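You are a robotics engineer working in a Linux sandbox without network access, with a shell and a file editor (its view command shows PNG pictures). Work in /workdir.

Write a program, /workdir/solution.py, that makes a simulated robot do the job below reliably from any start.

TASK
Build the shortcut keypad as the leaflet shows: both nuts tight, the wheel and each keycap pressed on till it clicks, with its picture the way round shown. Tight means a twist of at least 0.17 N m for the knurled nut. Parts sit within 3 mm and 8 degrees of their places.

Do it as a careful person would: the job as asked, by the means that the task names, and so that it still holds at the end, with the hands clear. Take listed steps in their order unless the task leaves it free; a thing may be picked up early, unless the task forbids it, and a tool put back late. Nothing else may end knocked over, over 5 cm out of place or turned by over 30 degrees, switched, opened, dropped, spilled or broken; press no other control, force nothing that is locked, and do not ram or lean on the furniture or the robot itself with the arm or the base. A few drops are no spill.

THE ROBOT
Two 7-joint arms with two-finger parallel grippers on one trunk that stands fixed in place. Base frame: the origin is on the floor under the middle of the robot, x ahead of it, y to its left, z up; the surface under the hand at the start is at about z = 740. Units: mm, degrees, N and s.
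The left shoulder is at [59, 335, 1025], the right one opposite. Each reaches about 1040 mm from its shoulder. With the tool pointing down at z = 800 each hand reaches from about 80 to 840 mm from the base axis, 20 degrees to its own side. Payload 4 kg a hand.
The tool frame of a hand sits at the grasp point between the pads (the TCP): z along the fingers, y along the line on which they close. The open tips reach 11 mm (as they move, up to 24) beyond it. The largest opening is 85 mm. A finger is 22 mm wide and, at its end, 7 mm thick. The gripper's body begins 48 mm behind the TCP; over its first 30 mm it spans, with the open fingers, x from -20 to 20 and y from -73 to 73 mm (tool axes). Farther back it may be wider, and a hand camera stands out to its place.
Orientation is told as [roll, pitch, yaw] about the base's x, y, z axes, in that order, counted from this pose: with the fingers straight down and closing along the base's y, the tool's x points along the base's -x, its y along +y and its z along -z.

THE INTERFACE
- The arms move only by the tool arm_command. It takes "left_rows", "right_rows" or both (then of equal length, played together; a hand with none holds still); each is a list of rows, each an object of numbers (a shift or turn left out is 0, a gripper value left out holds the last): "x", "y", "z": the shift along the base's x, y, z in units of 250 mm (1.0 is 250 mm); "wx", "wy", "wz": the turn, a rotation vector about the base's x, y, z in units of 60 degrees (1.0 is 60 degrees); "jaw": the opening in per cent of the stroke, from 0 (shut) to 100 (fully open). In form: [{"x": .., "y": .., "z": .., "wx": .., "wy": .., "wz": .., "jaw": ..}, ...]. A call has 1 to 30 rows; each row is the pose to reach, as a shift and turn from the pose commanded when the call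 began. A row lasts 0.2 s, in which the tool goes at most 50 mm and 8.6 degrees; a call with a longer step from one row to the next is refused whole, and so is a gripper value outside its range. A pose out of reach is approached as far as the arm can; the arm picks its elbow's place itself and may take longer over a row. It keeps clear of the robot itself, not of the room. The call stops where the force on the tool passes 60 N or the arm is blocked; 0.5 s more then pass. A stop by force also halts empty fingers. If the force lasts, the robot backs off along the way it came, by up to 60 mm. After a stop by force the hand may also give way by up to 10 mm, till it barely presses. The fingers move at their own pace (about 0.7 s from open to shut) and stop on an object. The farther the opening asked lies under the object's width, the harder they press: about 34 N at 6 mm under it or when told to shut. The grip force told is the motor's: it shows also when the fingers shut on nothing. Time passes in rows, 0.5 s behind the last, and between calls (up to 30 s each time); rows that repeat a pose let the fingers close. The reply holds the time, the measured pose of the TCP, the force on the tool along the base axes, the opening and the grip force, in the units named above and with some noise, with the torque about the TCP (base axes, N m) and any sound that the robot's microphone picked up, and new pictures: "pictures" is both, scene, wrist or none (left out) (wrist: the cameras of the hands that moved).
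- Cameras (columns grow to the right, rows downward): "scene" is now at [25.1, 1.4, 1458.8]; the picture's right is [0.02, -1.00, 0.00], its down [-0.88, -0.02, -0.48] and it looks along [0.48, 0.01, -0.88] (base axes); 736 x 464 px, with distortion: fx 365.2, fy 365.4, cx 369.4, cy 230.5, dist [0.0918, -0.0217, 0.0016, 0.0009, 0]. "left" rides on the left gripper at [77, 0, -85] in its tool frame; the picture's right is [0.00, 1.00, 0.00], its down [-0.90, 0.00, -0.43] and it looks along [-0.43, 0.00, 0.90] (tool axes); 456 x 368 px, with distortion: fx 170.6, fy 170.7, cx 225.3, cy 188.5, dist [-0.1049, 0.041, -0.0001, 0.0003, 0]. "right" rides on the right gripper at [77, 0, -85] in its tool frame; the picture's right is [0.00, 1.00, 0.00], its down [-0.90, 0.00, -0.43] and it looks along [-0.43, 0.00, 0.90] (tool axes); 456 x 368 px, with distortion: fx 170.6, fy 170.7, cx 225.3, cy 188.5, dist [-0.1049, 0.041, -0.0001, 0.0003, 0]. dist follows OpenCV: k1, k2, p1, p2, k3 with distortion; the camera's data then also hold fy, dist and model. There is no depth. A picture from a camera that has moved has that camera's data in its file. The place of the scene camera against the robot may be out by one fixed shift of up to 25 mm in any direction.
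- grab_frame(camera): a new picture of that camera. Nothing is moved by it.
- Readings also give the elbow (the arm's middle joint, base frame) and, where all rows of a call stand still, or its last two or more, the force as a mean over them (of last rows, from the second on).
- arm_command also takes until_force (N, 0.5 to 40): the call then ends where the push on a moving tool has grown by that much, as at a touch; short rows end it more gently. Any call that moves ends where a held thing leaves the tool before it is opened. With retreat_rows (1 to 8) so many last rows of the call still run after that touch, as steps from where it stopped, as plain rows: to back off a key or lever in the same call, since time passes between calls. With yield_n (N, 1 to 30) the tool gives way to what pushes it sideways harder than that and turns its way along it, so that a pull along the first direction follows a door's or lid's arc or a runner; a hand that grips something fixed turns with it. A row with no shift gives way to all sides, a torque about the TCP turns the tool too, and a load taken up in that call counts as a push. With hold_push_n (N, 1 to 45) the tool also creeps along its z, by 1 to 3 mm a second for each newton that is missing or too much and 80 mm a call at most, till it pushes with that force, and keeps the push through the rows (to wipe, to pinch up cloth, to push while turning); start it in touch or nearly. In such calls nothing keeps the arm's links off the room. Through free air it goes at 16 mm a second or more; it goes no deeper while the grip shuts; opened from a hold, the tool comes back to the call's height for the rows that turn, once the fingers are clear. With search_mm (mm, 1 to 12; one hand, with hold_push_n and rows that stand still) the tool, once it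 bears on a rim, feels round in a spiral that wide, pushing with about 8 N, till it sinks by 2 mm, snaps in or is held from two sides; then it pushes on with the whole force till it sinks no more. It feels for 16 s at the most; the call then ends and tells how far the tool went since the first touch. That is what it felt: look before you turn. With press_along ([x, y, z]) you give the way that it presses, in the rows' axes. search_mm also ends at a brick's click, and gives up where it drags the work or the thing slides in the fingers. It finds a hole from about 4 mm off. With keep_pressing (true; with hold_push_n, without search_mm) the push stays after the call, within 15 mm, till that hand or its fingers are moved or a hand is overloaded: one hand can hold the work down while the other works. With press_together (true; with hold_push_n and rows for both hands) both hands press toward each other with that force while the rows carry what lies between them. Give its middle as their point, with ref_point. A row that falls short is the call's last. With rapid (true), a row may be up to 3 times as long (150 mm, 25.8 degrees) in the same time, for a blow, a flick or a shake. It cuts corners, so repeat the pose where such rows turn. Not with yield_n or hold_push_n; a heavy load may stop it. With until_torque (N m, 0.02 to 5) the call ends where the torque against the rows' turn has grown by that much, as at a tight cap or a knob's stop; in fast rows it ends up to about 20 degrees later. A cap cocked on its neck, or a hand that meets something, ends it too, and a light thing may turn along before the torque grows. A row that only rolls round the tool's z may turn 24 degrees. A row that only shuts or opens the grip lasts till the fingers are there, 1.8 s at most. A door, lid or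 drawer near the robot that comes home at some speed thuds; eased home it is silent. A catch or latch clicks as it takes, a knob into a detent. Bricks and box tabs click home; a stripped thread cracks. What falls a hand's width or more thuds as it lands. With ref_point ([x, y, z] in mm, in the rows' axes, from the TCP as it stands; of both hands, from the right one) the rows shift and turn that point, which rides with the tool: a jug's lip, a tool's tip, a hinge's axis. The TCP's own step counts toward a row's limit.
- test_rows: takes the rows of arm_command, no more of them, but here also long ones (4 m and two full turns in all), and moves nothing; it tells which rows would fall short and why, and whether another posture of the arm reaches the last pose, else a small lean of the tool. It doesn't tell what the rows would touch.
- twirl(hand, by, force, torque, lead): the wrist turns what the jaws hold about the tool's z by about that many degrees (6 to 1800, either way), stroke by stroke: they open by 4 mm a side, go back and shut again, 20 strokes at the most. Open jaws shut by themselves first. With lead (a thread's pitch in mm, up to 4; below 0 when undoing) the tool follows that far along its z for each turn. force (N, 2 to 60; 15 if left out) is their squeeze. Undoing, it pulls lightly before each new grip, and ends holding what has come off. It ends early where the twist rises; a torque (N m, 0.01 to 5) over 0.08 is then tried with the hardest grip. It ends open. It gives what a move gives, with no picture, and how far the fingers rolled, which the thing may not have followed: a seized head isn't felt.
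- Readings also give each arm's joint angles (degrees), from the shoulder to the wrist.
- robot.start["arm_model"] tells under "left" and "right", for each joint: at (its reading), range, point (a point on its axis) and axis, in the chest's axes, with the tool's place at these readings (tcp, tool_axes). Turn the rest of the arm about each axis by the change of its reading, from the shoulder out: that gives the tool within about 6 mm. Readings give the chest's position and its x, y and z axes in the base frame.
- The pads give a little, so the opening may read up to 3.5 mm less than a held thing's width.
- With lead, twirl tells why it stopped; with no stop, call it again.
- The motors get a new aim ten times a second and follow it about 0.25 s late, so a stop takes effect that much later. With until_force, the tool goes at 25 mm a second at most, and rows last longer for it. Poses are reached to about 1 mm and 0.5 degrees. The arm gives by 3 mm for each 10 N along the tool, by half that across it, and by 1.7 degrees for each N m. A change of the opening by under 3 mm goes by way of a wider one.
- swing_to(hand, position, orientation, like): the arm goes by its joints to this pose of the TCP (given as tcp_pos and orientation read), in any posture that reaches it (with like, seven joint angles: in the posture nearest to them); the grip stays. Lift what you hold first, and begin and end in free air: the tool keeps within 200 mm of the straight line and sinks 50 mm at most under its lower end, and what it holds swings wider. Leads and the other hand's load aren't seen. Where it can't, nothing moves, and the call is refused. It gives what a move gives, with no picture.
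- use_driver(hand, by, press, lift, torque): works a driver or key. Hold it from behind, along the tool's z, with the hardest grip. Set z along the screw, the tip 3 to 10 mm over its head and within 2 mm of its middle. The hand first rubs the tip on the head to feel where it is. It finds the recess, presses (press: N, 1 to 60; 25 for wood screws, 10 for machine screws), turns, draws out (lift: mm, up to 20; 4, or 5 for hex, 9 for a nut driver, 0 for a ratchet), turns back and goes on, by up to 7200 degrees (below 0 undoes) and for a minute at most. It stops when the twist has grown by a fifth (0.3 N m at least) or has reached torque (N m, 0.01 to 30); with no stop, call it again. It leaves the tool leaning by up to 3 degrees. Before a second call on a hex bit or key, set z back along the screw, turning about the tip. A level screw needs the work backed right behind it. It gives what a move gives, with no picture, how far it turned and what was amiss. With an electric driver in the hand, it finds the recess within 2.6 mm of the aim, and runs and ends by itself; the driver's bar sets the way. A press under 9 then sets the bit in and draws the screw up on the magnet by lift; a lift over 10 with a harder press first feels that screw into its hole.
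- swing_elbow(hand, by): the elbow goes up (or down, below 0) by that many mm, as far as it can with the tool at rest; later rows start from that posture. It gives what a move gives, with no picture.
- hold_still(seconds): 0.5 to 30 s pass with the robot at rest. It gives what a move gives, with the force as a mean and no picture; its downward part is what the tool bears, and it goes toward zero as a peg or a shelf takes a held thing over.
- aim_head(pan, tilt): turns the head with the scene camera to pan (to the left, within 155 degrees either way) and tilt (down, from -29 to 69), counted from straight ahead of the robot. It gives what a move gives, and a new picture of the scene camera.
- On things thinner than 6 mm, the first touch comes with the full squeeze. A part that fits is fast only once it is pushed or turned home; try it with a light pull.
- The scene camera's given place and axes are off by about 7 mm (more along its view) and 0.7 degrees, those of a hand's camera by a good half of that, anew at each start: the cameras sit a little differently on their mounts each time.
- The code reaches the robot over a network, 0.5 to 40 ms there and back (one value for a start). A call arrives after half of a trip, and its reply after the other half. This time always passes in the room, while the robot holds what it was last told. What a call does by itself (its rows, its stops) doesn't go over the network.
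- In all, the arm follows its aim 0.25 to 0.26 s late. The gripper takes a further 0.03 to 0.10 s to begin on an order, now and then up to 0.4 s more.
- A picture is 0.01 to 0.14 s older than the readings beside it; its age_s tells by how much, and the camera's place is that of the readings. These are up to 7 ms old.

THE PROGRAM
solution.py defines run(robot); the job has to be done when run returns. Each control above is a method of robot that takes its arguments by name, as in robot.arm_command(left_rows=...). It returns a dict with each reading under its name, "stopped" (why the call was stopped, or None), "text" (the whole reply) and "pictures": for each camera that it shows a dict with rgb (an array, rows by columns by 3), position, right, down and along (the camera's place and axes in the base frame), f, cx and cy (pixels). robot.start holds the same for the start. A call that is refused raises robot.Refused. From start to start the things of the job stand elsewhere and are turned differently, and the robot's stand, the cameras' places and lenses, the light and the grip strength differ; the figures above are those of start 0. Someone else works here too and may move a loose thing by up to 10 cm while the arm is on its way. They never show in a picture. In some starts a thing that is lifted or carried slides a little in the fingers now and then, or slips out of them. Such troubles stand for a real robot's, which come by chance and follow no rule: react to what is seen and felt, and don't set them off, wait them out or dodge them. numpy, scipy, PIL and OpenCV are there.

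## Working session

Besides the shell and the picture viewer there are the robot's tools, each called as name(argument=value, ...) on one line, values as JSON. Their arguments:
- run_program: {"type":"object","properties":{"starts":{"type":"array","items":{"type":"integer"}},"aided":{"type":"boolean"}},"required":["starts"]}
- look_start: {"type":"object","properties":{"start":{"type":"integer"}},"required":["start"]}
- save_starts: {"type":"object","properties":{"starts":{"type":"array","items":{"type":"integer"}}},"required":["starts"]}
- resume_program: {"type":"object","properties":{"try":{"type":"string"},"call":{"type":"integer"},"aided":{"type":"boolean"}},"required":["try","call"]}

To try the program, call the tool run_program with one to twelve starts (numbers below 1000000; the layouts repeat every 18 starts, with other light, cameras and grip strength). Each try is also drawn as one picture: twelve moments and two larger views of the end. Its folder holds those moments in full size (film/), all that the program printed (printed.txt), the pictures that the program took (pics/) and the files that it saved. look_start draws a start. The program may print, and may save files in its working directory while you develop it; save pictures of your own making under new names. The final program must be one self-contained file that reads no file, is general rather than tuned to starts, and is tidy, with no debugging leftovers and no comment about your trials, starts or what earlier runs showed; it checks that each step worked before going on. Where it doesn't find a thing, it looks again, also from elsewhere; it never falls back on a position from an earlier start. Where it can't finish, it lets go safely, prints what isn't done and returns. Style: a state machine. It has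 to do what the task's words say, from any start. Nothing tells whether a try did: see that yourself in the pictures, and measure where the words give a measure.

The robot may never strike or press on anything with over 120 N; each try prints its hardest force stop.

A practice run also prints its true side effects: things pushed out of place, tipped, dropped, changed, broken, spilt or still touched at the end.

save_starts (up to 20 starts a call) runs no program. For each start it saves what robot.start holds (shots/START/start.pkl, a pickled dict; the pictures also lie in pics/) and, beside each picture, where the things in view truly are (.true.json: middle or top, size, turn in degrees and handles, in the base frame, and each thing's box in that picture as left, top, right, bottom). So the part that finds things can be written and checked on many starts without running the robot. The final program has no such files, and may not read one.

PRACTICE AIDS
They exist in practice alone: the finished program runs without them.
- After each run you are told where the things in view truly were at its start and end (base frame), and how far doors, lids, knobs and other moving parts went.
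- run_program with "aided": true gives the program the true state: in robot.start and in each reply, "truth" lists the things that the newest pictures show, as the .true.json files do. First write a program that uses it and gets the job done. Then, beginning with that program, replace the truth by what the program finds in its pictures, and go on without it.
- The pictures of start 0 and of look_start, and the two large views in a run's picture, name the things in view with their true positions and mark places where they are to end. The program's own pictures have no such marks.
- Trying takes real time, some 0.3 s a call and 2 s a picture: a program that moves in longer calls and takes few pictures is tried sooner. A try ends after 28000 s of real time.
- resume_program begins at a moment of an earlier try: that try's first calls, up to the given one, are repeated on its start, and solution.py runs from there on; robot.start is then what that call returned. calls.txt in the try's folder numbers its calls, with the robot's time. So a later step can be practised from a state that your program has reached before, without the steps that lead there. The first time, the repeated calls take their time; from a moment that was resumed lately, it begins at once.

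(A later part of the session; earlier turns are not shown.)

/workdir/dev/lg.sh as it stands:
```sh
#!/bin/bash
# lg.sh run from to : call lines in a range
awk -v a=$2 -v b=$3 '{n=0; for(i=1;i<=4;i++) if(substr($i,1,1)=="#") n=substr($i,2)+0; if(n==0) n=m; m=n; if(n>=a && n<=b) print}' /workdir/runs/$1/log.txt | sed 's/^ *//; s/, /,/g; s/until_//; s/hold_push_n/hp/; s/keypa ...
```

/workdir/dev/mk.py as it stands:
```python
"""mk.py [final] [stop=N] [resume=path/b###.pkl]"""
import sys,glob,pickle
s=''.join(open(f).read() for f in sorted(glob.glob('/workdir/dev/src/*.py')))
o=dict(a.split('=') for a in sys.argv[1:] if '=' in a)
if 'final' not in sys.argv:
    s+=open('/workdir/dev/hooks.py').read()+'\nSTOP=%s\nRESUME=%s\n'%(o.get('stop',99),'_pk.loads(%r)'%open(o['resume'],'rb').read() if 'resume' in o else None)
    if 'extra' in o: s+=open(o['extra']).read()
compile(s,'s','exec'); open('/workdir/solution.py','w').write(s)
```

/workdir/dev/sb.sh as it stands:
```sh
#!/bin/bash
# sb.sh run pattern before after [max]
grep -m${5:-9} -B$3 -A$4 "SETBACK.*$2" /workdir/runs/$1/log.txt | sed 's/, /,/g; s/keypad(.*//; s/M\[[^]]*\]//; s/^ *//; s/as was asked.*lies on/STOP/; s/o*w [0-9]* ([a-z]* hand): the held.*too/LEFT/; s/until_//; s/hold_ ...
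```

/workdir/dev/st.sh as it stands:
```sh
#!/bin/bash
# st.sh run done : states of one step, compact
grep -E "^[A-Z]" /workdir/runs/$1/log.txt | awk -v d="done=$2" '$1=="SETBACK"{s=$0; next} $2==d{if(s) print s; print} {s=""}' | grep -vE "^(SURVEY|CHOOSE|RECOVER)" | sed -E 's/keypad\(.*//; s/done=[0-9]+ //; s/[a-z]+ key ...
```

```bash
cd /workdir/dev; ./st.sh 051_start134 13; echo; ./lg.sh 049_start125 114 132 140
```

```text
SEARCH #6 wheel r 0 (474.8 -91.7 0.0 y73.2) | AIM #10 wheel l 0/-30 (474.8 -91.3 0.0 y73.2) | GRASP #16 wheel l 0/-30 (474.8 -91.3 0.0 y73.2) | SET_ASIDE #22 wheel l 0/-30 (474.8 -91.3 0.0 y73.2) | SEARCH #29 wheel r 0/-30 (407.4 -63.7 0.0 y34.5) | AIM #32 wheel r 0/-30 (408.5 -65.2 0.0 y33.0) | SETBACK the part slipped out of the fingers| GRASP #37 wheel r 0/-30 (408.5 -65.2 0.0 y33.0) | SETBACK the part slipped out of the fingers| SEARCH #51 wheel r 0/-30 (413.8 -61.8 0.0 y14.5) | AIM #54 wheel r 0/-30 (414.4 -62.6 0.0 y13.0) | GRASP #60 wheel r 0/-30 (414.4 -62.6 0.0 y13.0) | SET_ASIDE #66 wheel r 0/-30 (414.4 -62.6 0.0 y13.0) | SEARCH #73 wheel r 0/-30 (437.8 -4.1 0.0 y-60.0) | AIM #76 wheel r 0 (437.9 -5.0 0.0 y-60.0) | GRASP #80 wheel r 0 (437.9 -5.0 0.0 y-60.0) | CARRY #86 wheel r 0 (437.9 -5.0 0.0 y-60.0) | INSERT #89 wheel r 0 (437.9 -5.0 0.0 y-60.0) | PRESS #92 wheel r 0 (437.9 -5.0 0.0 y-60.0) | 

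#114 t205 l n2 -> 496.5 -31.2 72.6 y-3.8 w57.8 F[0.2,-0.1,-0.6] M[-0.06,0.06,0.0] 
CARRY done=2 #114 t205 plate left turn=180 part(691.8 232.2 0.0 y-73.7) 
#115 t206 l n4 -> 489.1 -116.1 70.4 y-4.2 w57.8 F[-0.6,-0.9,-0.8] M[0.01,0.0,0.01] 
#116 t207 l n1 force=3 -> 489.3 -116.4 66.8 y-4.2 w57.8 F[0.3,0.8,0.3] M[0.01,0.0,-0.02] 
#117 t209 l n9 force=2 -> 489.1 -117.9 58.9 y-4.2 w57.8 F[-0.6,0.0,-0.9] M[0.01,-0.01,0.01] 
INSERT done=2 #117 t209 plate left turn=180 part(691.8 232.2 0.0 y-73.7) 
#118 t212 l n12 force=3 -> 489.7 -118.2 45.5 y-4.3 w57.8 F[-0.2,-0.8,-0.4] M[0.04,0.08,-0.05] STOP 
#119 t218 l n30 hp=4 -> 489.5 -117.7 45.5 y-3.8 w57.8 F[-0.2,0.6,3.4] M[0.05,0.11,-0.14] 
LAY_DOWN done=2 #119 t218 plate left turn=180 part(691.8 232.2 0.0 y-73.7) 
RETRY done=2 #119 t218 plate left turn=180 part(691.8 232.2 0.0 y-73.7) 
#120 t220 l n4 -> 489.5 -118.0 72.5 y-3.8 w57.8 F[0.0,-0.2,0.2] M[0.0,-0.02,-0.02] 
#121 t221 l n5 -> 514.3 -32.7 73.2 y-4.3 w57.8 F[0.0,0.5,-0.9] M[0.01,-0.01,0.0] 
#122 t222 l n1 -> 515.2 -32.5 72.5 y-4.2 w57.8 F[-0.2,0.2,-1.0] M[-0.02,0.01,0.01] 
#123 t223 l n1 -> 515.3 -32.7 72.9 y-4.3 w57.8 F[0.5,-0.4,-1.4] M[-0.01,0.01,0.03] 
#125 t224 l n2 -> 495.9 -31.4 72.8 y-3.8 w57.8 F[-0.8,0.3,-0.7] M[0.04,-0.01,0.02] 
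CARRY done=2 #125 t224 plate left turn=180 part(691.8 232.2 0.0 y-73.7) 
#126 t226 l n4 -> 490.5 -116.7 71.9 y-3.8 w57.8 F[-0.6,0.3,-1.1] M[-0.03,-0.01,-0.01] 
#127 t226 l n1 force=3 -> 490.6 -116.8 67.4 y-4.3 w57.8 F[-0.2,0.6,-0.2] M[-0.02,0.0,-0.03] 
#128 t229 l n9 force=2 -> 489.0 -117.8 59.3 y-4.3 w57.8 F[0.8,0.3,-1.7] M[-0.01,-0.04,0.04] 
INSERT done=2 #128 t229 plate left turn=180 part(691.8 232.2 0.0 y-73.7) 
#129 t231 l n12 force=3 -> 490.1 -118.0 45.4 y-4.3 w57.8 F[0.2,0.6,0.0] M[-0.02,-0.04,0.03] STOP 
#130 t238 l n30 hp=4 -> 490.4 -118.1 45.4 y-4.3 w57.8 F[-0.4,1.1,3.9] M[0.05,-0.07,0.0] 
LAY_DOWN done=2 #130 t238 plate left turn=180 part(691.8 232.2 0.0 y-73.7) 
SETBACK the plate does not go in
RETRY done=2 #130 t238 plate left turn=180 part(691.8 232.2 0.0 y-73.7) 
#131 t239 l n3 -> 490.4 -118.1 45.4 y-4.3 w57.8 F[-0.1,-0.3,4.1] M[0.01,0.04,0.04] 
#132 t240 l n4 -> 490.1 -118.5 72.0 y-3.8 w57.8 F[0.5,-0.1,-0.7] M[-0.01,0.03,-0.01] 
```

```bash
cd /workdir/dev; ./lg.sh 051_start134 32 48 200
```

```text
AIM done=13 #32 t1156 wheel right turn=0/-30 part(408.5 -65.2 0.0 y33.0) 
#33 t1161 r n5 -> 376.1 -83.9 70.0 y32.9 w39.6 F[0.0,0.2,-0.4] M[0.03,-0.01,0.0] 
#34 t1164 r n2 force=3 -> 395.2 -71.5 30.5 y33.0 w39.6 F[0.5,0.0,-0.5] M[-0.03,-0.01,0.0] 
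#35 t1165 r n4 force=3 -> 397.5 -70.9 26.4 y33.0 w39.6 F[0.6,-0.6,0.1] M[0.0,-0.04,-0.01] 
#36 t1166 r n1 jaw=0 -> 397.7 -71.0 26.5 y33.0 w21.3 F[-0.1,-0.4,0.1] M[-0.03,0.0,-0.03] | wheel [ 9.3 6. -15.5] y-56 tilt90 g41
#37 t1168 r n5 -> 398.0 -71.5 55.1 y33.0 w21.3 F[1.2,0.1,-0.3] M[0.0,0.01,0.0] 
SETBACK the part slipped out of the fingers
GRASP done=13 #37 t1168 wheel right turn=0/-30 part(408.5 -65.2 0.0 y33.0) 
#38 t1169 r n3 -> 398.1 -71.4 54.8 y33.0 w21.3 F[-1.3,0.2,-0.4] M[-0.03,-0.04,-0.01] | wheel [ 8.9 6.4 -15.8] y-56 tilt90 g42
#39 t1169 r n1 -> 398.1 -71.4 57.1 y33.0 w21.3 F[0.4,0.2,-0.7] M[-0.01,0.01,0.03] | wheel [ 8.9 6.4 -16.1] y-56 tilt90 g42
#40 t1170 r n2 -> 399.4 -72.1 56.9 y33.0 w21.3 F[0.0,0.4,-0.3] M[0.01,0.01,-0.03] | wheel [ 8.6 6.1 -15.9] y-56 tilt90 g42
#41 t1172 r n1 force=3 -> 396.9 -72.7 41.5 y33.2 w0.2 F[-3.3,-3.4,14.7] M[-0.04,-0.04,-0.04] STOP | wheel [ 16.1 9.7 -30.5] y-80 tilt90 g32
SETBACK the part slipped out of the fingers
RECOVER done=13 #41 t1172 wheel right turn=0/-30 part(408.5 -65.2 0.0 y33.0) 
#42 t1173 r n3 -> 397.3 -73.1 41.4 y33.1 w0.2 F[-3.9,-3.2,12.7] M[-0.03,-0.05,-0.01] | wheel [ 15.7 9.1 -30.4] y-79 tilt90 g32
#43 t1174 r n3 hp=3 -> 397.2 -73.4 41.7 y33.0 w0.2 F[-0.7,-0.6,2.6] M[0.03,0.0,0.01] | wheel [ 15.8 9.4 -30.7] y-80 tilt90 g33
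#44 t1175 r n1 jaw=9 -> 397.1 -73.5 39.9 y33.0 w10.1 F[-0.5,-0.1,0.4] M[-0.02,0.0,0.0] 
RECOVER done=13 #44 t1175 wheel right turn=0/-30 part(408.5 -65.2 0.0 y33.0) 
#45 t1176 r n3 -> 396.8 -73.5 92.8 y33.0 w10.1 F[-1.0,-0.2,-0.1] M[-0.02,-0.02,0.0] 
#46 t1178 r n4 -> 395.2 -75.0 92.5 y33.2 w10.1 F[0.6,-1.1,0.1] M[0.08,0.03,-0.03] 
#47 t1182 r n12 -> 399.4 -419.6 277.8 y-79.9 w10.1 F[0.0,-0.2,-0.3] M[0.0,0.0,0.0] 
SURVEY done=13 #48 t1183 wheel right turn=0/-30 part(408.5 -65.2 0.0 y33.0) 
CHOOSE done=13 #48 t1183 wheel right turn=0/-30 partNone 
```

```bash
cd /workdir/dev; python3 mk.py
```

```text
(no output)
```

run_program(starts=[136,137,138,139,140,141,142,143,144,145,146,147], aided=true)

```text
start 136: the program ran to its end; ended at 1031 s after 614 calls; force stops 0; side effects: none; picture: runs/052_start136/film.png
truly, at the start (base frame, mm): keypad case middle [467.0, 4.0, 761.0], turned -93.0 degrees; flat battery middle [350.0, 25.0, 746.0], turned -156.0 degrees; switch board middle [471.0, 241.0, 751.0], turned 91.0 degrees; key plate middle [596.0, 134.0, 744.0], turned 73.0 degrees; knurled nut middle [464.0, -154.0, 748.0], turned -160.0 degrees; knurled nut middle [585.0, -8.0, 748.0], turned 151.0 degrees; red keycap middle [547.0, -87.0, 746.0], turned 176.0 degrees; green keycap middle [435.0, -408.0, 746.0], turned -60.0 degrees; yellow keycap middle [536.0, -320.0, 746.0], turned -94.0 degrees; blue keycap middle [606.0, -326.0, 746.0], turned -42.0 degrees; white keycap middle [503.0, -232.0, 746.0], turned 52.0 degrees; black keycap middle [653.0, -58.0, 746.0], turned 26.0 degrees; orange keycap middle [354.0, -117.0, 746.0], turned 119.0 degrees; purple keycap middle [336.0, -38.0, 746.0], turned 179.0 degrees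; keypad wheel middle [362.0, -157.0, 748.0], turned 87.0 degrees; keypad leaflet middle [799.0, -106.0, 873.0], turned -86.0 degrees
truly, at the end (base frame, mm): keypad case middle [469.0, 4.0, 761.0], turned -94.0 degrees; switch board middle [469.0, 3.0, 770.0], turned 86.0 degrees; key plate middle [469.0, 3.0, 765.0], turned 86.0 degrees; knurled nut middle [463.0, -79.0, 777.0], turned 24.0 degrees; knurled nut middle [475.0, 86.0, 777.0], turned 7.0 degrees; red keycap middle [448.0, -45.0, 779.0], turned 86.0 degrees; green keycap middle [450.0, -22.0, 779.0], turned 85.0 degrees; yellow keycap middle [452.0, 1.0, 779.0], turned 86.0 degrees; blue keycap middle [453.0, 24.0, 779.0], turned 86.0 degrees; white keycap middle [482.0, -48.0, 779.0], turned 86.0 degrees; black keycap middle [484.0, -25.0, 779.0], turned 86.0 degrees; orange keycap middle [486.0, -2.0, 779.0], turned 86.0 degrees; purple keycap middle [487.0, 21.0, 779.0], turned 86.0 degrees; keypad wheel middle [472.0, 52.0, 779.0], turned 23.0 degrees; putty eraser middle [448.0, -610.0, 749.0], turned -98.0 degrees; lid middle [700.0, 570.0, 908.0], turned -95.0 degrees
the keypad is built

start 137: the program ran to its end; ended at 486 s after 246 calls; force stops 0; side effects: none; picture: runs/052_start137/film.png
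truly, at the start (base frame, mm): keypad case middle [536.0, 66.0, 761.0], turned -109.0 degrees; flat battery middle [357.0, 246.0, 746.0], turned 28.0 degrees; switch board middle [514.0, 310.0, 751.0], turned -96.0 degrees; key plate middle [657.0, 294.0, 744.0], turned -90.0 degrees; knurled nut middle [672.0, 32.0, 748.0], turned -69.0 degrees; knurled nut middle [679.0, 102.0, 748.0], turned -22.0 degrees; red keycap middle [570.0, -170.0, 746.0], turned -114.0 degrees; green keycap middle [577.0, -242.0, 746.0], turned 123.0 degrees; yellow keycap middle [329.0, 154.0, 746.0], turned 17.0 degrees; blue keycap middle [637.0, 132.0, 746.0], turned -152.0 degrees; white keycap middle [420.0, 191.0, 746.0], turned 66.0 degrees; black keycap middle [710.0, -247.0, 746.0], turned -77.0 degrees; orange keycap middle [430.0, 83.0, 746.0], turned -41.0 degrees; purple keycap middle [617.0, -201.0, 746.0], turned 105.0 degrees; keypad wheel middle [418.0, -20.0, 748.0], turned -58.0 degrees; keypad leaflet middle [842.0, 188.0, 873.0], turned -100.0 degrees
truly, at the end (base frame, mm): keypad case middle [536.0, 66.0, 761.0], turned -109.0 degrees; switch board middle [536.0, 66.0, 770.0], turned -109.0 degrees; key plate middle [536.0, 65.0, 765.0], turned -109.0 degrees; knurled nut middle [672.0, 32.0, 748.0], turned -69.0 degrees; knurled nut middle [679.0, 102.0, 748.0], turned -22.0 degrees; red keycap middle [570.0, -170.0, 746.0], turned -114.0 degrees; green keycap middle [577.0, -242.0, 746.0], turned 123.0 degrees; yellow keycap middle [329.0, 154.0, 746.0], turned 17.0 degrees; blue keycap middle [637.0, 132.0, 746.0], turned -152.0 degrees; white keycap middle [420.0, 191.0, 746.0], turned 66.0 degrees; black keycap middle [710.0, -247.0, 746.0], turned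 -77.0 degrees; orange keycap middle [430.0, 83.0, 746.0], turned -41.0 degrees; purple keycap middle [617.0, -201.0, 746.0], turned 105.0 degrees; keypad wheel middle [418.0, -20.0, 748.0], turned -58.0 degrees; keypad leaflet middle [842.0, 188.0, 873.0], turned -100.0 degrees; putty eraser middle [498.0, -510.0, 749.0], turned -98.0 degrees
setback: the left hand fell short of its goal
setback: the left hand fell short of its goal
setback: the left hand fell short of its goal
setback: the left hand fell short of its goal
setback: the left hand fell short of its goal
setback: the left hand fell short of its goal
setback: the left hand fell short of its goal
setback: the left hand fell short of its goal
setback: the fingers met something on their way to the nut
setback: the left hand fell short of its goal
setback: the left hand fell short of its goal
setback: the fingers met something on their way to the nut
setback: the left hand fell short of its goal
setback: the fingers met something on their way to the nut
setback: the left hand fell short of its goal
setback: the left hand fell short of its goal
setback: the left hand fell short of its goal
setback: the left hand fell short of its goal
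the hands could not be cleared: the left hand fell short of its goal
not done: nut, nut, red keycap, green keycap, white keycap, black keycap, yellow keycap, orange keycap, blue keycap, purple keycap, wheel

start 138: the program ran to its end; ended at 1180 s after 696 calls; force stops 0; side effects: none; picture: runs/052_start138/film.png
truly, at the start (base frame, mm): keypad case middle [344.0, 26.0, 761.0], turned -87.0 degrees; flat battery middle [354.0, 261.0, 746.0], turned 159.0 degrees; switch board middle [440.0, 150.0, 751.0], turned -93.0 degrees; key plate middle [585.0, 251.0, 744.0], turned -86.0 degrees; knurled nut middle [361.0, 180.0, 748.0], turned 168.0 degrees; knurled nut middle [447.0, -65.0, 748.0], turned 159.0 degrees; red keycap middle [583.0, -261.0, 746.0], turned 163.0 degrees; green keycap middle [518.0, -154.0, 746.0], turned 106.0 degrees; yellow keycap middle [594.0, -213.0, 746.0], turned 130.0 degrees; blue keycap middle [424.0, -190.0, 746.0], turned 135.0 degrees; white keycap middle [526.0, -74.0, 746.0], turned -57.0 degrees; black keycap middle [680.0, -266.0, 746.0], turned -161.0 degrees; orange keycap middle [550.0, -193.0, 746.0], turned 121.0 degrees; purple keycap middle [499.0, -18.0, 746.0], turned -123.0 degrees; keypad wheel middle [473.0, -388.0, 748.0], turned -19.0 degrees; keypad leaflet middle [803.0, 51.0, 873.0], turned -84.0 degrees
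truly, at the end (base frame, mm): keypad case middle [345.0, 24.0, 761.0], turned -87.0 degrees; switch board middle [345.0, 23.0, 770.0], turned -87.0 degrees; key plate middle [345.0, 23.0, 765.0], turned -87.0 degrees; knurled nut middle [349.0, -59.0, 777.0], turned 57.0 degrees; knurled nut middle [340.0, 107.0, 777.0], turned 116.0 degrees; red keycap middle [360.0, 74.0, 779.0], turned -87.0 degrees; green keycap middle [361.0, 51.0, 779.0], turned -86.0 degrees; yellow keycap middle [362.0, 28.0, 779.0], turned -87.0 degrees; blue keycap middle [363.0, 5.0, 779.0], turned -87.0 degrees; white keycap middle [326.0, 72.0, 779.0], turned -87.0 degrees; black keycap middle [327.0, 49.0, 779.0], turned -87.0 degrees; orange keycap middle [328.0, 26.0, 779.0], turned -86.0 degrees; purple keycap middle [329.0, 3.0, 779.0], turned -87.0 degrees; keypad wheel middle [348.0, -26.0, 779.0], turned -15.0 degrees; putty eraser middle [448.0, -610.0, 749.0], turned -98.0 degrees; lid middle [700.0, 570.0, 908.0], turned -95.0 degrees
setback: the part slipped out of the fingers
setback: the part slipped out of the fingers
setback: the fingers did not close on the yellow keycap
setback: the part slipped out of the fingers
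the keypad is built

start 139: the program ran to its end; ended at 1096 s after 634 calls; force stops 0; side effects: none; picture: runs/052_start139/film.png
truly, at the start (base frame, mm): keypad case middle [434.0, 40.0, 761.0], turned 109.0 degrees; flat battery middle [317.0, 64.0, 746.0], turned -68.0 degrees; switch board middle [415.0, 252.0, 751.0], turned 94.0 degrees; key plate middle [542.0, 281.0, 744.0], turned -96.0 degrees; knurled nut middle [605.0, 29.0, 748.0], turned 75.0 degrees; knurled nut middle [556.0, 62.0, 748.0], turned 118.0 degrees; red keycap middle [557.0, -30.0, 746.0], turned 162.0 degrees; green keycap middle [335.0, -138.0, 746.0], turned 77.0 degrees; yellow keycap middle [388.0, -230.0, 746.0], turned -23.0 degrees; blue keycap middle [608.0, -239.0, 746.0], turned -146.0 degrees; white keycap middle [437.0, -350.0, 746.0], turned -36.0 degrees; black keycap middle [403.0, -114.0, 746.0], turned 151.0 degrees; orange keycap middle [448.0, -259.0, 746.0], turned 156.0 degrees; purple keycap middle [280.0, -201.0, 746.0], turned 47.0 degrees; keypad wheel middle [652.0, -181.0, 748.0], turned 72.0 degrees; keypad leaflet middle [743.0, 81.0, 873.0], turned -88.0 degrees
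truly, at the end (base frame, mm): keypad case middle [432.0, 39.0, 761.0], turned 107.0 degrees; switch board middle [432.0, 39.0, 770.0], turned 107.0 degrees; key plate middle [432.0, 39.0, 765.0], turned 107.0 degrees; knurled nut middle [408.0, 118.0, 777.0], turned 162.0 degrees; knurled nut middle [457.0, -40.0, 777.0], turned 174.0 degrees; red keycap middle [431.0, -14.0, 779.0], turned 107.0 degrees; green keycap middle [424.0, 8.0, 779.0], turned 108.0 degrees; yellow keycap middle [417.0, 30.0, 779.0], turned 107.0 degrees; blue keycap middle [410.0, 52.0, 779.0], turned 108.0 degrees; white keycap middle [463.0, -4.0, 779.0], turned 107.0 degrees; black keycap middle [457.0, 18.0, 779.0], turned 107.0 degrees; orange keycap middle [450.0, 40.0, 779.0], turned 107.0 degrees; purple keycap middle [443.0, 62.0, 779.0], turned 107.0 degrees; keypad wheel middle [418.0, 85.0, 779.0], turned -61.0 degrees; putty eraser middle [398.0, -560.0, 749.0], turned -98.0 degrees; pastels middle [498.0, -550.0, 750.0], turned -84.0 degrees
setback: the fingers met something on their way to the plate
the keypad is built

start 140: the program ran to its end; ended at 2799 s after 1284 calls; force stops 0; side effects: none; picture: runs/052_start140/film.png
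truly, at the start (base frame, mm): keypad case middle [473.0, -37.0, 761.0], turned -18.0 degrees; flat battery middle [443.0, 165.0, 746.0], turned -127.0 degrees; switch board middle [368.0, 331.0, 751.0], turned 2.0 degrees; key plate middle [565.0, 243.0, 744.0], turned 82.0 degrees; knurled nut middle [650.0, 79.0, 748.0], turned 6.0 degrees; knurled nut middle [384.0, -152.0, 748.0], turned 111.0 degrees; red keycap middle [290.0, -78.0, 746.0], turned 14.0 degrees; green keycap middle [427.0, -210.0, 746.0], turned -47.0 degrees; yellow keycap middle [370.0, 82.0, 746.0], turned -69.0 degrees; blue keycap middle [492.0, 97.0, 746.0], turned 104.0 degrees; white keycap middle [449.0, -260.0, 746.0], turned -39.0 degrees; black keycap middle [570.0, -322.0, 746.0], turned -177.0 degrees; orange keycap middle [480.0, -131.0, 746.0], turned 29.0 degrees; purple keycap middle [592.0, 114.0, 746.0], turned 154.0 degrees; keypad wheel middle [543.0, -178.0, 748.0], turned -172.0 degrees; keypad leaflet middle [788.0, -60.0, 873.0], turned -88.0 degrees
truly, at the end (base frame, mm): keypad case middle [635.0, -283.0, 761.0], turned -38.0 degrees; switch board middle [635.0, -283.0, 770.0], turned 142.0 degrees; key plate middle [636.0, -282.0, 765.0], turned 142.0 degrees; knurled nut middle [701.0, -333.0, 777.0], turned 124.0 degrees; knurled nut middle [570.0, -232.0, 777.0], turned -68.0 degrees; red keycap middle [665.0, -326.0, 779.0], turned 142.0 degrees; green keycap middle [646.0, -312.0, 779.0], turned 142.0 degrees; yellow keycap middle [628.0, -298.0, 779.0], turned 142.0 degrees; blue keycap middle [610.0, -284.0, 779.0], turned 142.0 degrees; white keycap middle [685.0, -300.0, 779.0], turned 142.0 degrees; black keycap middle [667.0, -285.0, 779.0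], turned 142.0 degrees; orange keycap middle [649.0, -271.0, 779.0], turned 143.0 degrees; purple keycap middle [631.0, -257.0, 779.0], turned 143.0 degrees; keypad wheel middle [597.0, -253.0, 779.0], turned -174.0 degrees; putty eraser middle [448.0, -560.0, 749.0], turned -98.0 degrees; pastels middle [548.0, -550.0, 750.0], turned -84.0 degrees
setback: the fingers did not close on the wheel
setback: the wheel does not click
setback: the wheel is out of reach
setback: the fingers met something on their way to the wheel
setback: the wheel is out of reach
setback: the wheel is out of reach
setback: the wheel is out of reach
not done: wheel

start 141: the program ran to its end; ended at 877 s after 447 calls; force stops 0; side effects: none; picture: runs/052_start141/film.png
truly, at the start (base frame, mm): keypad case middle [431.0, -20.0, 761.0], turned -90.0 degrees; flat battery middle [331.0, 304.0, 746.0], turned 70.0 degrees; switch board middle [457.0, 205.0, 751.0], turned -85.0 degrees; key plate middle [550.0, 73.0, 744.0], turned 91.0 degrees; knurled nut middle [283.0, -53.0, 748.0], turned -176.0 degrees; knurled nut middle [349.0, -123.0, 748.0], turned 61.0 degrees; red keycap middle [428.0, -239.0, 746.0], turned 78.0 degrees; green keycap middle [392.0, -164.0, 746.0], turned 79.0 degrees; yellow keycap middle [370.0, 44.0, 746.0], turned 53.0 degrees; blue keycap middle [397.0, -290.0, 746.0], turned -92.0 degrees; white keycap middle [561.0, -290.0, 746.0], turned 47.0 degrees; black keycap middle [514.0, -120.0, 746.0], turned 169.0 degrees; orange keycap middle [457.0, -176.0, 746.0], turned 12.0 degrees; purple keycap middle [308.0, 5.0, 746.0], turned 106.0 degrees; keypad wheel middle [350.0, -10.0, 748.0], turned -76.0 degrees; pastels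 middle [498.0, -600.0, 750.0], turned -84.0 degrees
truly, at the end (base frame, mm): keypad case middle [433.0, -19.0, 761.0], turned -91.0 degrees; flat battery middle [474.0, -23.0, 746.0], turned 89.0 degrees; switch board middle [457.0, 205.0, 751.0], turned -85.0 degrees; key plate middle [550.0, 73.0, 744.0], turned 91.0 degrees; knurled nut middle [283.0, -53.0, 748.0], turned -176.0 degrees; knurled nut middle [349.0, -123.0, 748.0], turned 61.0 degrees; red keycap middle [428.0, -239.0, 746.0], turned 78.0 degrees; green keycap middle [392.0, -164.0, 746.0], turned 79.0 degrees; yellow keycap middle [370.0, 44.0, 746.0], turned 53.0 degrees; blue keycap middle [397.0, -290.0, 746.0], turned -92.0 degrees; white keycap middle [561.0, -290.0, 746.0], turned 47.0 degrees; black keycap middle [514.0, -120.0, 746.0], turned 169.0 degrees; orange keycap middle [457.0, -176.0, 746.0], turned 12.0 degrees; purple keycap middle [308.0, 5.0, 746.0], turned 106.0 degrees; keypad wheel middle [350.0, -10.0, 748.0], turned -76.0 degrees; lid middle [650.0, 570.0, 908.0], turned -95.0 degrees
setback: the part slipped out of the fingers
setback: the fingers met something on their way to the battery
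setback: the fingers met something on their way to the battery
setback: the fingers met something on their way to the battery
setback: the battery is not found
setback: the fingers met something on their way to the battery
setback: the fingers met something on their way to the battery
setback: the fingers met something on their way to the battery
setback: the battery is not found
setback: the fingers met something on their way to the battery
setback: the fingers met something on their way to the battery
setback: the fingers met something on their way to the battery
not done: battery, board, plate, nut, nut, red keycap, green keycap, white keycap, black keycap, yellow keycap, orange keycap, blue keycap, purple keycap, wheel

start 142: the program ran to its end; ended at 1154 s after 657 calls; force stops 0; side effects: none; picture: runs/052_start142/film.png
truly, at the start (base frame, mm): keypad case middle [446.0, 49.0, 761.0], turned -91.0 degrees; flat battery middle [364.0, -10.0, 746.0], turned 52.0 degrees; switch board middle [396.0, 277.0, 751.0], turned -112.0 degrees; key plate middle [567.0, 323.0, 744.0], turned -75.0 degrees; knurled nut middle [262.0, 153.0, 748.0], turned -132.0 degrees; knurled nut middle [255.0, 207.0, 748.0], turned -27.0 degrees; red keycap middle [348.0, -98.0, 746.0], turned -47.0 degrees; green keycap middle [395.0, -78.0, 746.0], turned -176.0 degrees; yellow keycap middle [422.0, -277.0, 746.0], turned -8.0 degrees; blue keycap middle [327.0, -236.0, 746.0], turned -2.0 degrees; white keycap middle [321.0, 55.0, 746.0], turned 26.0 degrees; black keycap middle [509.0, 33.0, 746.0], turned 14.0 degrees; orange keycap middle [560.0, -137.0, 746.0], turned 87.0 degrees; purple keycap middle [271.0, 49.0, 746.0], turned -135.0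 degrees; keypad wheel middle [509.0, -152.0, 748.0], turned 164.0 degrees; keypad leaflet middle [742.0, 113.0, 873.0], turned -90.0 degrees
truly, at the end (base frame, mm): keypad case middle [452.0, 49.0, 761.0], turned -93.0 degrees; switch board middle [452.0, 49.0, 770.0], turned -93.0 degrees; key plate middle [452.0, 49.0, 765.0], turned -93.0 degrees; knurled nut middle [457.0, 132.0, 777.0], turned 174.0 degrees; knurled nut middle [447.0, -34.0, 777.0], turned -143.0 degrees; red keycap middle [472.0, 98.0, 779.0], turned -93.0 degrees; green keycap middle [470.0, 75.0, 779.0], turned -93.0 degrees; yellow keycap middle [469.0, 52.0, 779.0], turned -94.0 degrees; blue keycap middle [468.0, 29.0, 779.0], turned -93.0 degrees; white keycap middle [438.0, 100.0, 779.0], turned -94.0 degrees; black keycap middle [436.0, 77.0, 779.0], turned -93.0 degrees; orange keycap middle [435.0, 54.0, 779.0], turned -93.0 degrees; purple keycap middle [434.0, 31.0, 779.0], turned -94.0 degrees; keypad wheel middle [449.0, 1.0, 779.0], turned 131.0 degrees; putty eraser middle [398.0, -510.0, 749.0], turned -98.0 degrees; pastels middle [498.0, -500.0, 750.0], turned -84.0 degrees
setback: the board does not go in
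the keypad is built

start 143: the program ran to its end; ended at 1218 s after 714 calls; force stops 0; side effects: none; picture: runs/052_start143/film.png
truly, at the start (base frame, mm): keypad case middle [490.0, -117.0, 761.0], turned -4.0 degrees; flat battery middle [437.0, 103.0, 746.0], turned 38.0 degrees; switch board middle [467.0, 262.0, 751.0], turned -75.0 degrees; key plate middle [657.0, 281.0, 744.0], turned -74.0 degrees; knurled nut middle [377.0, 192.0, 748.0], turned 150.0 degrees; knurled nut middle [652.0, 126.0, 748.0], turned 27.0 degrees; red keycap middle [574.0, -303.0, 746.0], turned -163.0 degrees; green keycap middle [417.0, -190.0, 746.0], turned -176.0 degrees; yellow keycap middle [526.0, 60.0, 746.0], turned 122.0 degrees; blue keycap middle [558.0, -198.0, 746.0], turned 53.0 degrees; white keycap middle [682.0, -275.0, 746.0], turned 35.0 degrees; black keycap middle [707.0, -63.0, 746.0], turned -135.0 degrees; orange keycap middle [480.0, -227.0, 746.0], turned -75.0 degrees; purple keycap middle [422.0, -298.0, 746.0], turned 166.0 degrees; keypad wheel middle [579.0, 86.0, 748.0], turned -29.0 degrees; putty eraser middle [498.0, -560.0, 749.0], turned -98.0 degrees
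truly, at the end (base frame, mm): keypad case middle [493.0, -122.0, 761.0], turned -6.0 degrees; switch board middle [493.0, -123.0, 770.0], turned 174.0 degrees; key plate middle [493.0, -123.0, 765.0], turned 174.0 degrees; knurled nut middle [410.0, -113.0, 777.0], turned 32.0 degrees; knurled nut middle [575.0, -132.0, 777.0], turned 116.0 degrees; red keycap middle [541.0, -145.0, 779.0], turned 173.0 degrees; green keycap middle [518.0, -143.0, 779.0], turned 174.0 degrees; yellow keycap middle [495.0, -140.0, 779.0], turned 174.0 degrees; blue keycap middle [472.0, -138.0, 779.0], turned 174.0 degrees; white keycap middle [544.0, -111.0, 779.0], turned 173.0 degrees; black keycap middle [522.0, -109.0, 779.0], turned 174.0 degrees; orange keycap middle [499.0, -106.0, 779.0], turned 174.0 degrees; purple keycap middle [476.0, -104.0, 779.0], turned 174.0 degrees; keypad wheel middle [444.0, -118.0, 779.0], turned 115.0 degrees; putty eraser middle [498.0, -560.0, 749.0], turned -98.0 degrees; pastels middle [598.0, -550.0, 750.0], turned -84.0 degrees
setback: the fingers did not close on the battery
setback: the fingers met something on their way to the battery
setback: the part slipped out of the fingers
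setback: the part slipped out of the fingers
the keypad is built

start 144: the program ran to its end; ended at 1035 s after 615 calls; force stops 0; side effects: none; picture: runs/052_start144/film.png
truly, at the start (base frame, mm): keypad case middle [500.0, -83.0, 761.0], turned -4.0 degrees; flat battery middle [496.0, 166.0, 746.0], turned 110.0 degrees; switch board middle [566.0, 137.0, 751.0], turned -89.0 degrees; key plate middle [669.0, 203.0, 744.0], turned 92.0 degrees; knurled nut middle [474.0, 60.0, 748.0], turned -157.0 degrees; knurled nut middle [508.0, -169.0, 748.0], turned -50.0 degrees; red keycap middle [606.0, -236.0, 746.0], turned 51.0 degrees; green keycap middle [359.0, -98.0, 746.0], turned -152.0 degrees; yellow keycap middle [351.0, -209.0, 746.0], turned -79.0 degrees; blue keycap middle [651.0, 5.0, 746.0], turned -149.0 degrees; white keycap middle [423.0, 63.0, 746.0], turned 81.0 degrees; black keycap middle [543.0, -9.0, 746.0], turned -55.0 degrees; orange keycap middle [432.0, -239.0, 746.0], turned 169.0 degrees; purple keycap middle [396.0, -298.0, 746.0], turned -163.0 degrees; keypad wheel middle [369.0, 81.0, 748.0], turned 106.0 degrees; putty eraser middle [498.0, -610.0, 749.0], turned -98.0 degrees
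truly, at the end (base frame, mm): keypad case middle [500.0, -84.0, 761.0], turned -4.0 degrees; switch board middle [500.0, -83.0, 770.0], turned 176.0 degrees; key plate middle [500.0, -84.0, 765.0], turned 176.0 degrees; knurled nut middle [583.0, -90.0, 777.0], turned -33.0 degrees; knurled nut middle [417.0, -78.0, 777.0], turned 16.0 degrees; red keycap middle [549.0, -104.0, 779.0], turned 176.0 degrees; green keycap middle [526.0, -102.0, 779.0], turned 176.0 degrees; yellow keycap middle [503.0, -101.0, 779.0], turned 176.0 degrees; blue keycap middle [480.0, -99.0, 779.0], turned 176.0 degrees; white keycap middle [551.0, -70.0, 779.0], turned 176.0 degrees; black keycap middle [528.0, -69.0, 779.0], turned 176.0 degrees; orange keycap middle [505.0, -67.0, 779.0], turned 176.0 degrees; purple keycap middle [482.0, -65.0, 779.0], turned 176.0 degrees; keypad wheel middle [451.0, -80.0, 779.0], turned -109.0 degrees; putty eraser middle [498.0, -610.0, 749.0], turned -98.0 degrees; pastels middle [598.0, -600.0, 750.0], turned -84.0 degrees
the keypad is built

start 145: the program ran to its end; ended at 1097 s after 628 calls; force stops 0; side effects: none; picture: runs/052_start145/film.png
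truly, at the start (base frame, mm): keypad case middle [455.0, 17.0, 761.0], turned -170.0 degrees; flat battery middle [323.0, 148.0, 746.0], turned 70.0 degrees; switch board middle [394.0, 295.0, 751.0], turned 12.0 degrees; key plate middle [591.0, 214.0, 744.0], turned -98.0 degrees; knurled nut middle [320.0, -156.0, 748.0], turned -18.0 degrees; knurled nut middle [394.0, 171.0, 748.0], turned -19.0 degrees; red keycap middle [442.0, -95.0, 746.0], turned -136.0 degrees; green keycap middle [407.0, -311.0, 746.0], turned 44.0 degrees; yellow keycap middle [479.0, -152.0, 746.0], turned 127.0 degrees; blue keycap middle [438.0, -165.0, 746.0], turned 36.0 degrees; white keycap middle [360.0, -457.0, 746.0], turned -173.0 degrees; black keycap middle [631.0, -425.0, 746.0], turned -111.0 degrees; orange keycap middle [526.0, -128.0, 746.0], turned 45.0 degrees; purple keycap middle [649.0, -129.0, 746.0], turned 51.0 degrees; keypad wheel middle [630.0, -86.0, 748.0], turned 103.0 degrees; keypad leaflet middle [786.0, 86.0, 873.0], turned -93.0 degrees
truly, at the end (base frame, mm): keypad case middle [455.0, 17.0, 761.0], turned -171.0 degrees; switch board middle [455.0, 17.0, 770.0], turned 9.0 degrees; key plate middle [455.0, 17.0, 765.0], turned 9.0 degrees; knurled nut middle [537.0, 31.0, 777.0], turned 150.0 degrees; knurled nut middle [373.0, 4.0, 777.0], turned -59.0 degrees; red keycap middle [403.0, 26.0, 779.0], turned 9.0 degrees; green keycap middle [426.0, 30.0, 779.0], turned 9.0 degrees; yellow keycap middle [449.0, 33.0, 779.0], turned 9.0 degrees; blue keycap middle [471.0, 37.0, 779.0], turned 8.0 degrees; white keycap middle [408.0, -7.0, 779.0], turned 9.0 degrees; black keycap middle [431.0, -4.0, 779.0], turned 9.0 degrees; orange keycap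 middle [454.0, 0.0, 779.0], turned 9.0 degrees; purple keycap middle [477.0, 3.0, 779.0], turned 9.0 degrees; keypad wheel middle [504.0, 25.0, 779.0], turned 112.0 degrees; putty eraser middle [448.0, -610.0, 749.0], turned -98.0 degrees; lid middle [700.0, 570.0, 908.0], turned -95.0 degrees
the keypad is built

start 146: the program ran to its end; ended at 1227 s after 713 calls; force stops 0; side effects: none; picture: runs/052_start146/film.png
truly, at the start (base frame, mm): keypad case middle [448.0, 80.0, 761.0], turned -90.0 degrees; flat battery middle [286.0, 194.0, 746.0], turned 107.0 degrees; switch board middle [371.0, 340.0, 751.0], turned -90.0 degrees; key plate middle [538.0, 294.0, 744.0], turned -88.0 degrees; knurled nut middle [354.0, 3.0, 748.0], turned -178.0 degrees; knurled nut middle [531.0, 24.0, 748.0], turned -143.0 degrees; red keycap middle [588.0, -76.0, 746.0], turned 123.0 degrees; green keycap middle [394.0, -54.0, 746.0], turned 5.0 degrees; yellow keycap middle [541.0, -97.0, 746.0], turned -156.0 degrees; blue keycap middle [323.0, -210.0, 746.0], turned -162.0 degrees; white keycap middle [429.0, -113.0, 746.0], turned 143.0 degrees; black keycap middle [345.0, -82.0, 746.0], turned -56.0 degrees; orange keycap middle [355.0, -254.0, 746.0], turned -130.0 degrees; purple keycap middle [575.0, 17.0, 746.0], turned 51.0 degrees; keypad wheel middle [433.0, -53.0, 748.0], turned -177.0 degrees; keypad leaflet middle [717.0, 126.0, 873.0], turned -89.0 degrees
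truly, at the end (base frame, mm): keypad case middle [448.0, 79.0, 761.0], turned -91.0 degrees; switch board middle [448.0, 78.0, 770.0], turned -91.0 degrees; key plate middle [447.0, 78.0, 765.0], turned -91.0 degrees; knurled nut middle [447.0, -4.0, 777.0], turned 161.0 degrees; knurled nut middle [449.0, 162.0, 777.0], turned 168.0 degrees; red keycap middle [465.0, 128.0, 779.0], turned -90.0 degrees; green keycap middle [465.0, 105.0, 779.0], turned -91.0 degrees; yellow keycap middle [465.0, 82.0, 779.0], turned -91.0 degrees; blue keycap middle [464.0, 59.0, 779.0], turned -90.0 degrees; white keycap middle [431.0, 128.0, 779.0], turned -91.0 degrees; black keycap middle [431.0, 105.0, 779.0], turned -91.0 degrees; orange keycap middle [431.0, 82.0, 779.0], turned -91.0 degrees; purple keycap middle [430.0, 59.0, 779.0], turned -90.0 degrees; keypad wheel middle [447.0, 29.0, 779.0], turned -177.0 degrees; putty eraser middle [398.0, -510.0, 749.0], turned -98.0 degrees; pastels middle [498.0, -500.0, 750.0], turned -84.0 degrees
setback: the part slipped out of the fingers
setback: the fingers did not close on the green keycap
the keypad is built

start 147: the program ran to its end; ended at 1163 s after 664 calls; force stops 0; side effects: none; picture: runs/052_start147/film.png
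truly, at the start (base frame, mm): keypad case middle [265.0, -28.0, 761.0], turned 96.0 degrees; flat battery middle [436.0, 108.0, 746.0], turned -67.0 degrees; switch board middle [355.0, 277.0, 751.0], turned 137.0 degrees; key plate middle [556.0, 277.0, 744.0], turned -84.0 degrees; knurled nut middle [494.0, 132.0, 748.0], turned 60.0 degrees; knurled nut middle [443.0, -57.0, 748.0], turned 17.0 degrees; red keycap middle [353.0, -17.0, 746.0], turned -15.0 degrees; green keycap middle [278.0, -254.0, 746.0], turned -172.0 degrees; yellow keycap middle [362.0, -156.0, 746.0], turned -75.0 degrees; blue keycap middle [398.0, 12.0, 746.0], turned -127.0 degrees; white keycap middle [544.0, -93.0, 746.0], turned -91.0 degrees; black keycap middle [414.0, -305.0, 746.0], turned -24.0 degrees; orange keycap middle [485.0, -97.0, 746.0], turned -119.0 degrees; purple keycap middle [577.0, 91.0, 746.0], turned 63.0 degrees; keypad wheel middle [507.0, -34.0, 748.0], turned -13.0 degrees; lid middle [650.0, 620.0, 908.0], turned -95.0 degrees
truly, at the end (base frame, mm): keypad case middle [267.0, -28.0, 761.0], turned 97.0 degrees; switch board middle [267.0, -27.0, 770.0], turned 97.0 degrees; key plate middle [267.0, -27.0, 765.0], turned 97.0 degrees; knurled nut middle [257.0, 55.0, 777.0], turned 104.0 degrees; knurled nut middle [277.0, -110.0, 777.0], turned 64.0 degrees; red keycap middle [257.0, -79.0, 779.0], turned 97.0 degrees; green keycap middle [254.0, -56.0, 779.0], turned 97.0 degrees; yellow keycap middle [251.0, -33.0, 779.0], turned 97.0 degrees; blue keycap middle [248.0, -11.0, 779.0], turned 97.0 degrees; white keycap middle [290.0, -75.0, 779.0], turned 97.0 degrees; black keycap middle [287.0, -52.0, 779.0], turned 97.0 degrees; orange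 keycap middle [285.0, -29.0, 779.0], turned 98.0 degrees; purple keycap middle [282.0, -6.0, 779.0], turned 97.0 degrees; keypad wheel middle [261.0, 21.0, 779.0], turned -68.0 degrees; putty eraser middle [398.0, -560.0, 749.0], turned -98.0 degrees; pastels middle [498.0, -550.0, 750.0], turned -84.0 degrees
setback: the fingers met something on their way to the plate
the keypad is built
```

```bash
cd /workdir/dev; ./sb.sh 052_start137 "fell short" 9 14 1; grep -n -m3 "fell short" ../runs/052_start137/log.txt
```

```text
#78 t130 l n2 force=3 -> 656.5 292.7 24.1 y90.5 w67.2 F[0.0,-0.2,-0.6] 
#79 t132 l n4 force=3 -> 657.4 294.0 19.2 y90.5 w67.2 F[0.4,-0.6,-0.5] 
#80 t133 l n1 jaw=0 -> 657.4 294.1 19.5 y90.0 w57.9 F[0.4,0.5,-0.1] | plate [ -0.4 -0.1 -15.5] y-90 tilt0 g24
GRASP done=2 #80 t133 plate left turn=180 part(656.8 293.7 0.0 y-89.7) 
#81 t135 l n4 -> 657.3 294.5 49.5 y90.0 w57.9 F[0.0,-0.2,-0.7] | plate [ -0.3 -0.5 -15.5] y-90 tilt0 g24
#82 t137 l n10 -> 631.1 81.0 48.1 y70.7 w57.9 F[0.9,-1.0,-0.1] | plate [ -0.1 0. -15.1] y-109 tilt0 g24
#83 t138 l n1 -> 628.7 79.9 73.0 y70.2 w57.9 F[-0.2,0.0,-1.3] | plate [ 0.3 -0.9 -16. ] y-110 tilt0 g24
#84 t139 l n1 -> 628.8 79.6 72.9 y70.2 w57.9 F[0.2,0.6,-0.2] | plate [ 0.2 -0.6 -15.9] y-110 tilt0 g23
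#86 t140 l n2 -> 629.5 78.7 72.7 y74.3 w57.9 F[0.4,-0.5,-0.6] | plate [ -0.5 -0.7 -15.7] y-106 tilt0 g24
SETBACK the left hand fell short of its goal
CARRY done=2 #86 t140 plate left turn=180 part(656.8 293.7 0.0 y-89.7) 
#87 t142 l n3 -> 629.5 78.7 72.8 y74.3 w57.9 F[0.2,-0.8,-0.3] | plate [ -0.5 -0.7 -14.8] y-106 tilt0 g24
#88 t143 l n4 -> 629.6 78.0 47.1 y74.3 w57.9 F[0.5,-0.5,-0.1] | plate [ -0.6 -1. -15.1] y-105 tilt0 g24
#89 t146 l n11 -> 656.6 293.6 45.5 y90.4 w57.9 F[-0.2,-0.8,-1.2] | plate [ 0.4 -0.6 -15.5] y-89 tilt1 g24
#90 t147 l n1 force=3 -> 656.5 294.2 27.0 y90.5 w57.9 F[-0.2,0.6,-0.2] | plate [ 0.5 -0.2 -15. ] y-89 tilt0 g24
#91 t149 l n8 force=3 -> 656.7 294.8 19.4 y90.0 w57.9 F[-0.1,-0.8,0.2] STOP | plate [ 0.3 -0.8 -15.4] y-90 tilt0 g23
#92 t150 l n1 jaw=67 -> 656.1 294.5 19.6 y90.0 w67.6 F[-0.3,0.7,0.1] 
RECOVER done=2 #92 t150 plate left turn=180 part(656.8 293.7 0.0 y-89.7) 
#93 t151 l n3 -> 656.8 294.3 91.4 y90.0 w67.6 F[0.4,0.3,-0.8] 
#94 t154 l n10 -> 400.8 417.6 279.7 y80.0 w67.6 F[0.2,0.4,-1.0] 
SURVEY done=2 #95 t155 plate left turn=180 part(656.8 293.7 0.0 y-89.7) 
CHOOSE done=2 #95 t155 plate left turn=180 part(660.0 294.5 0.0 y-89.0) 
#96 t160 l n10 jaw=67 -> 657.3 296.4 93.9 y91.3 w67.6 F[0.2,-0.4,0.8] 
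#97 t160 l n1 -> 657.5 296.5 94.7 y91.3 w67.6 F[1.2,-0.3,0.6] 
95:SETBACK the left hand fell short of its goal
143:SETBACK the left hand fell short of its goal
154:SETBACK the left hand fell short of its goal
```

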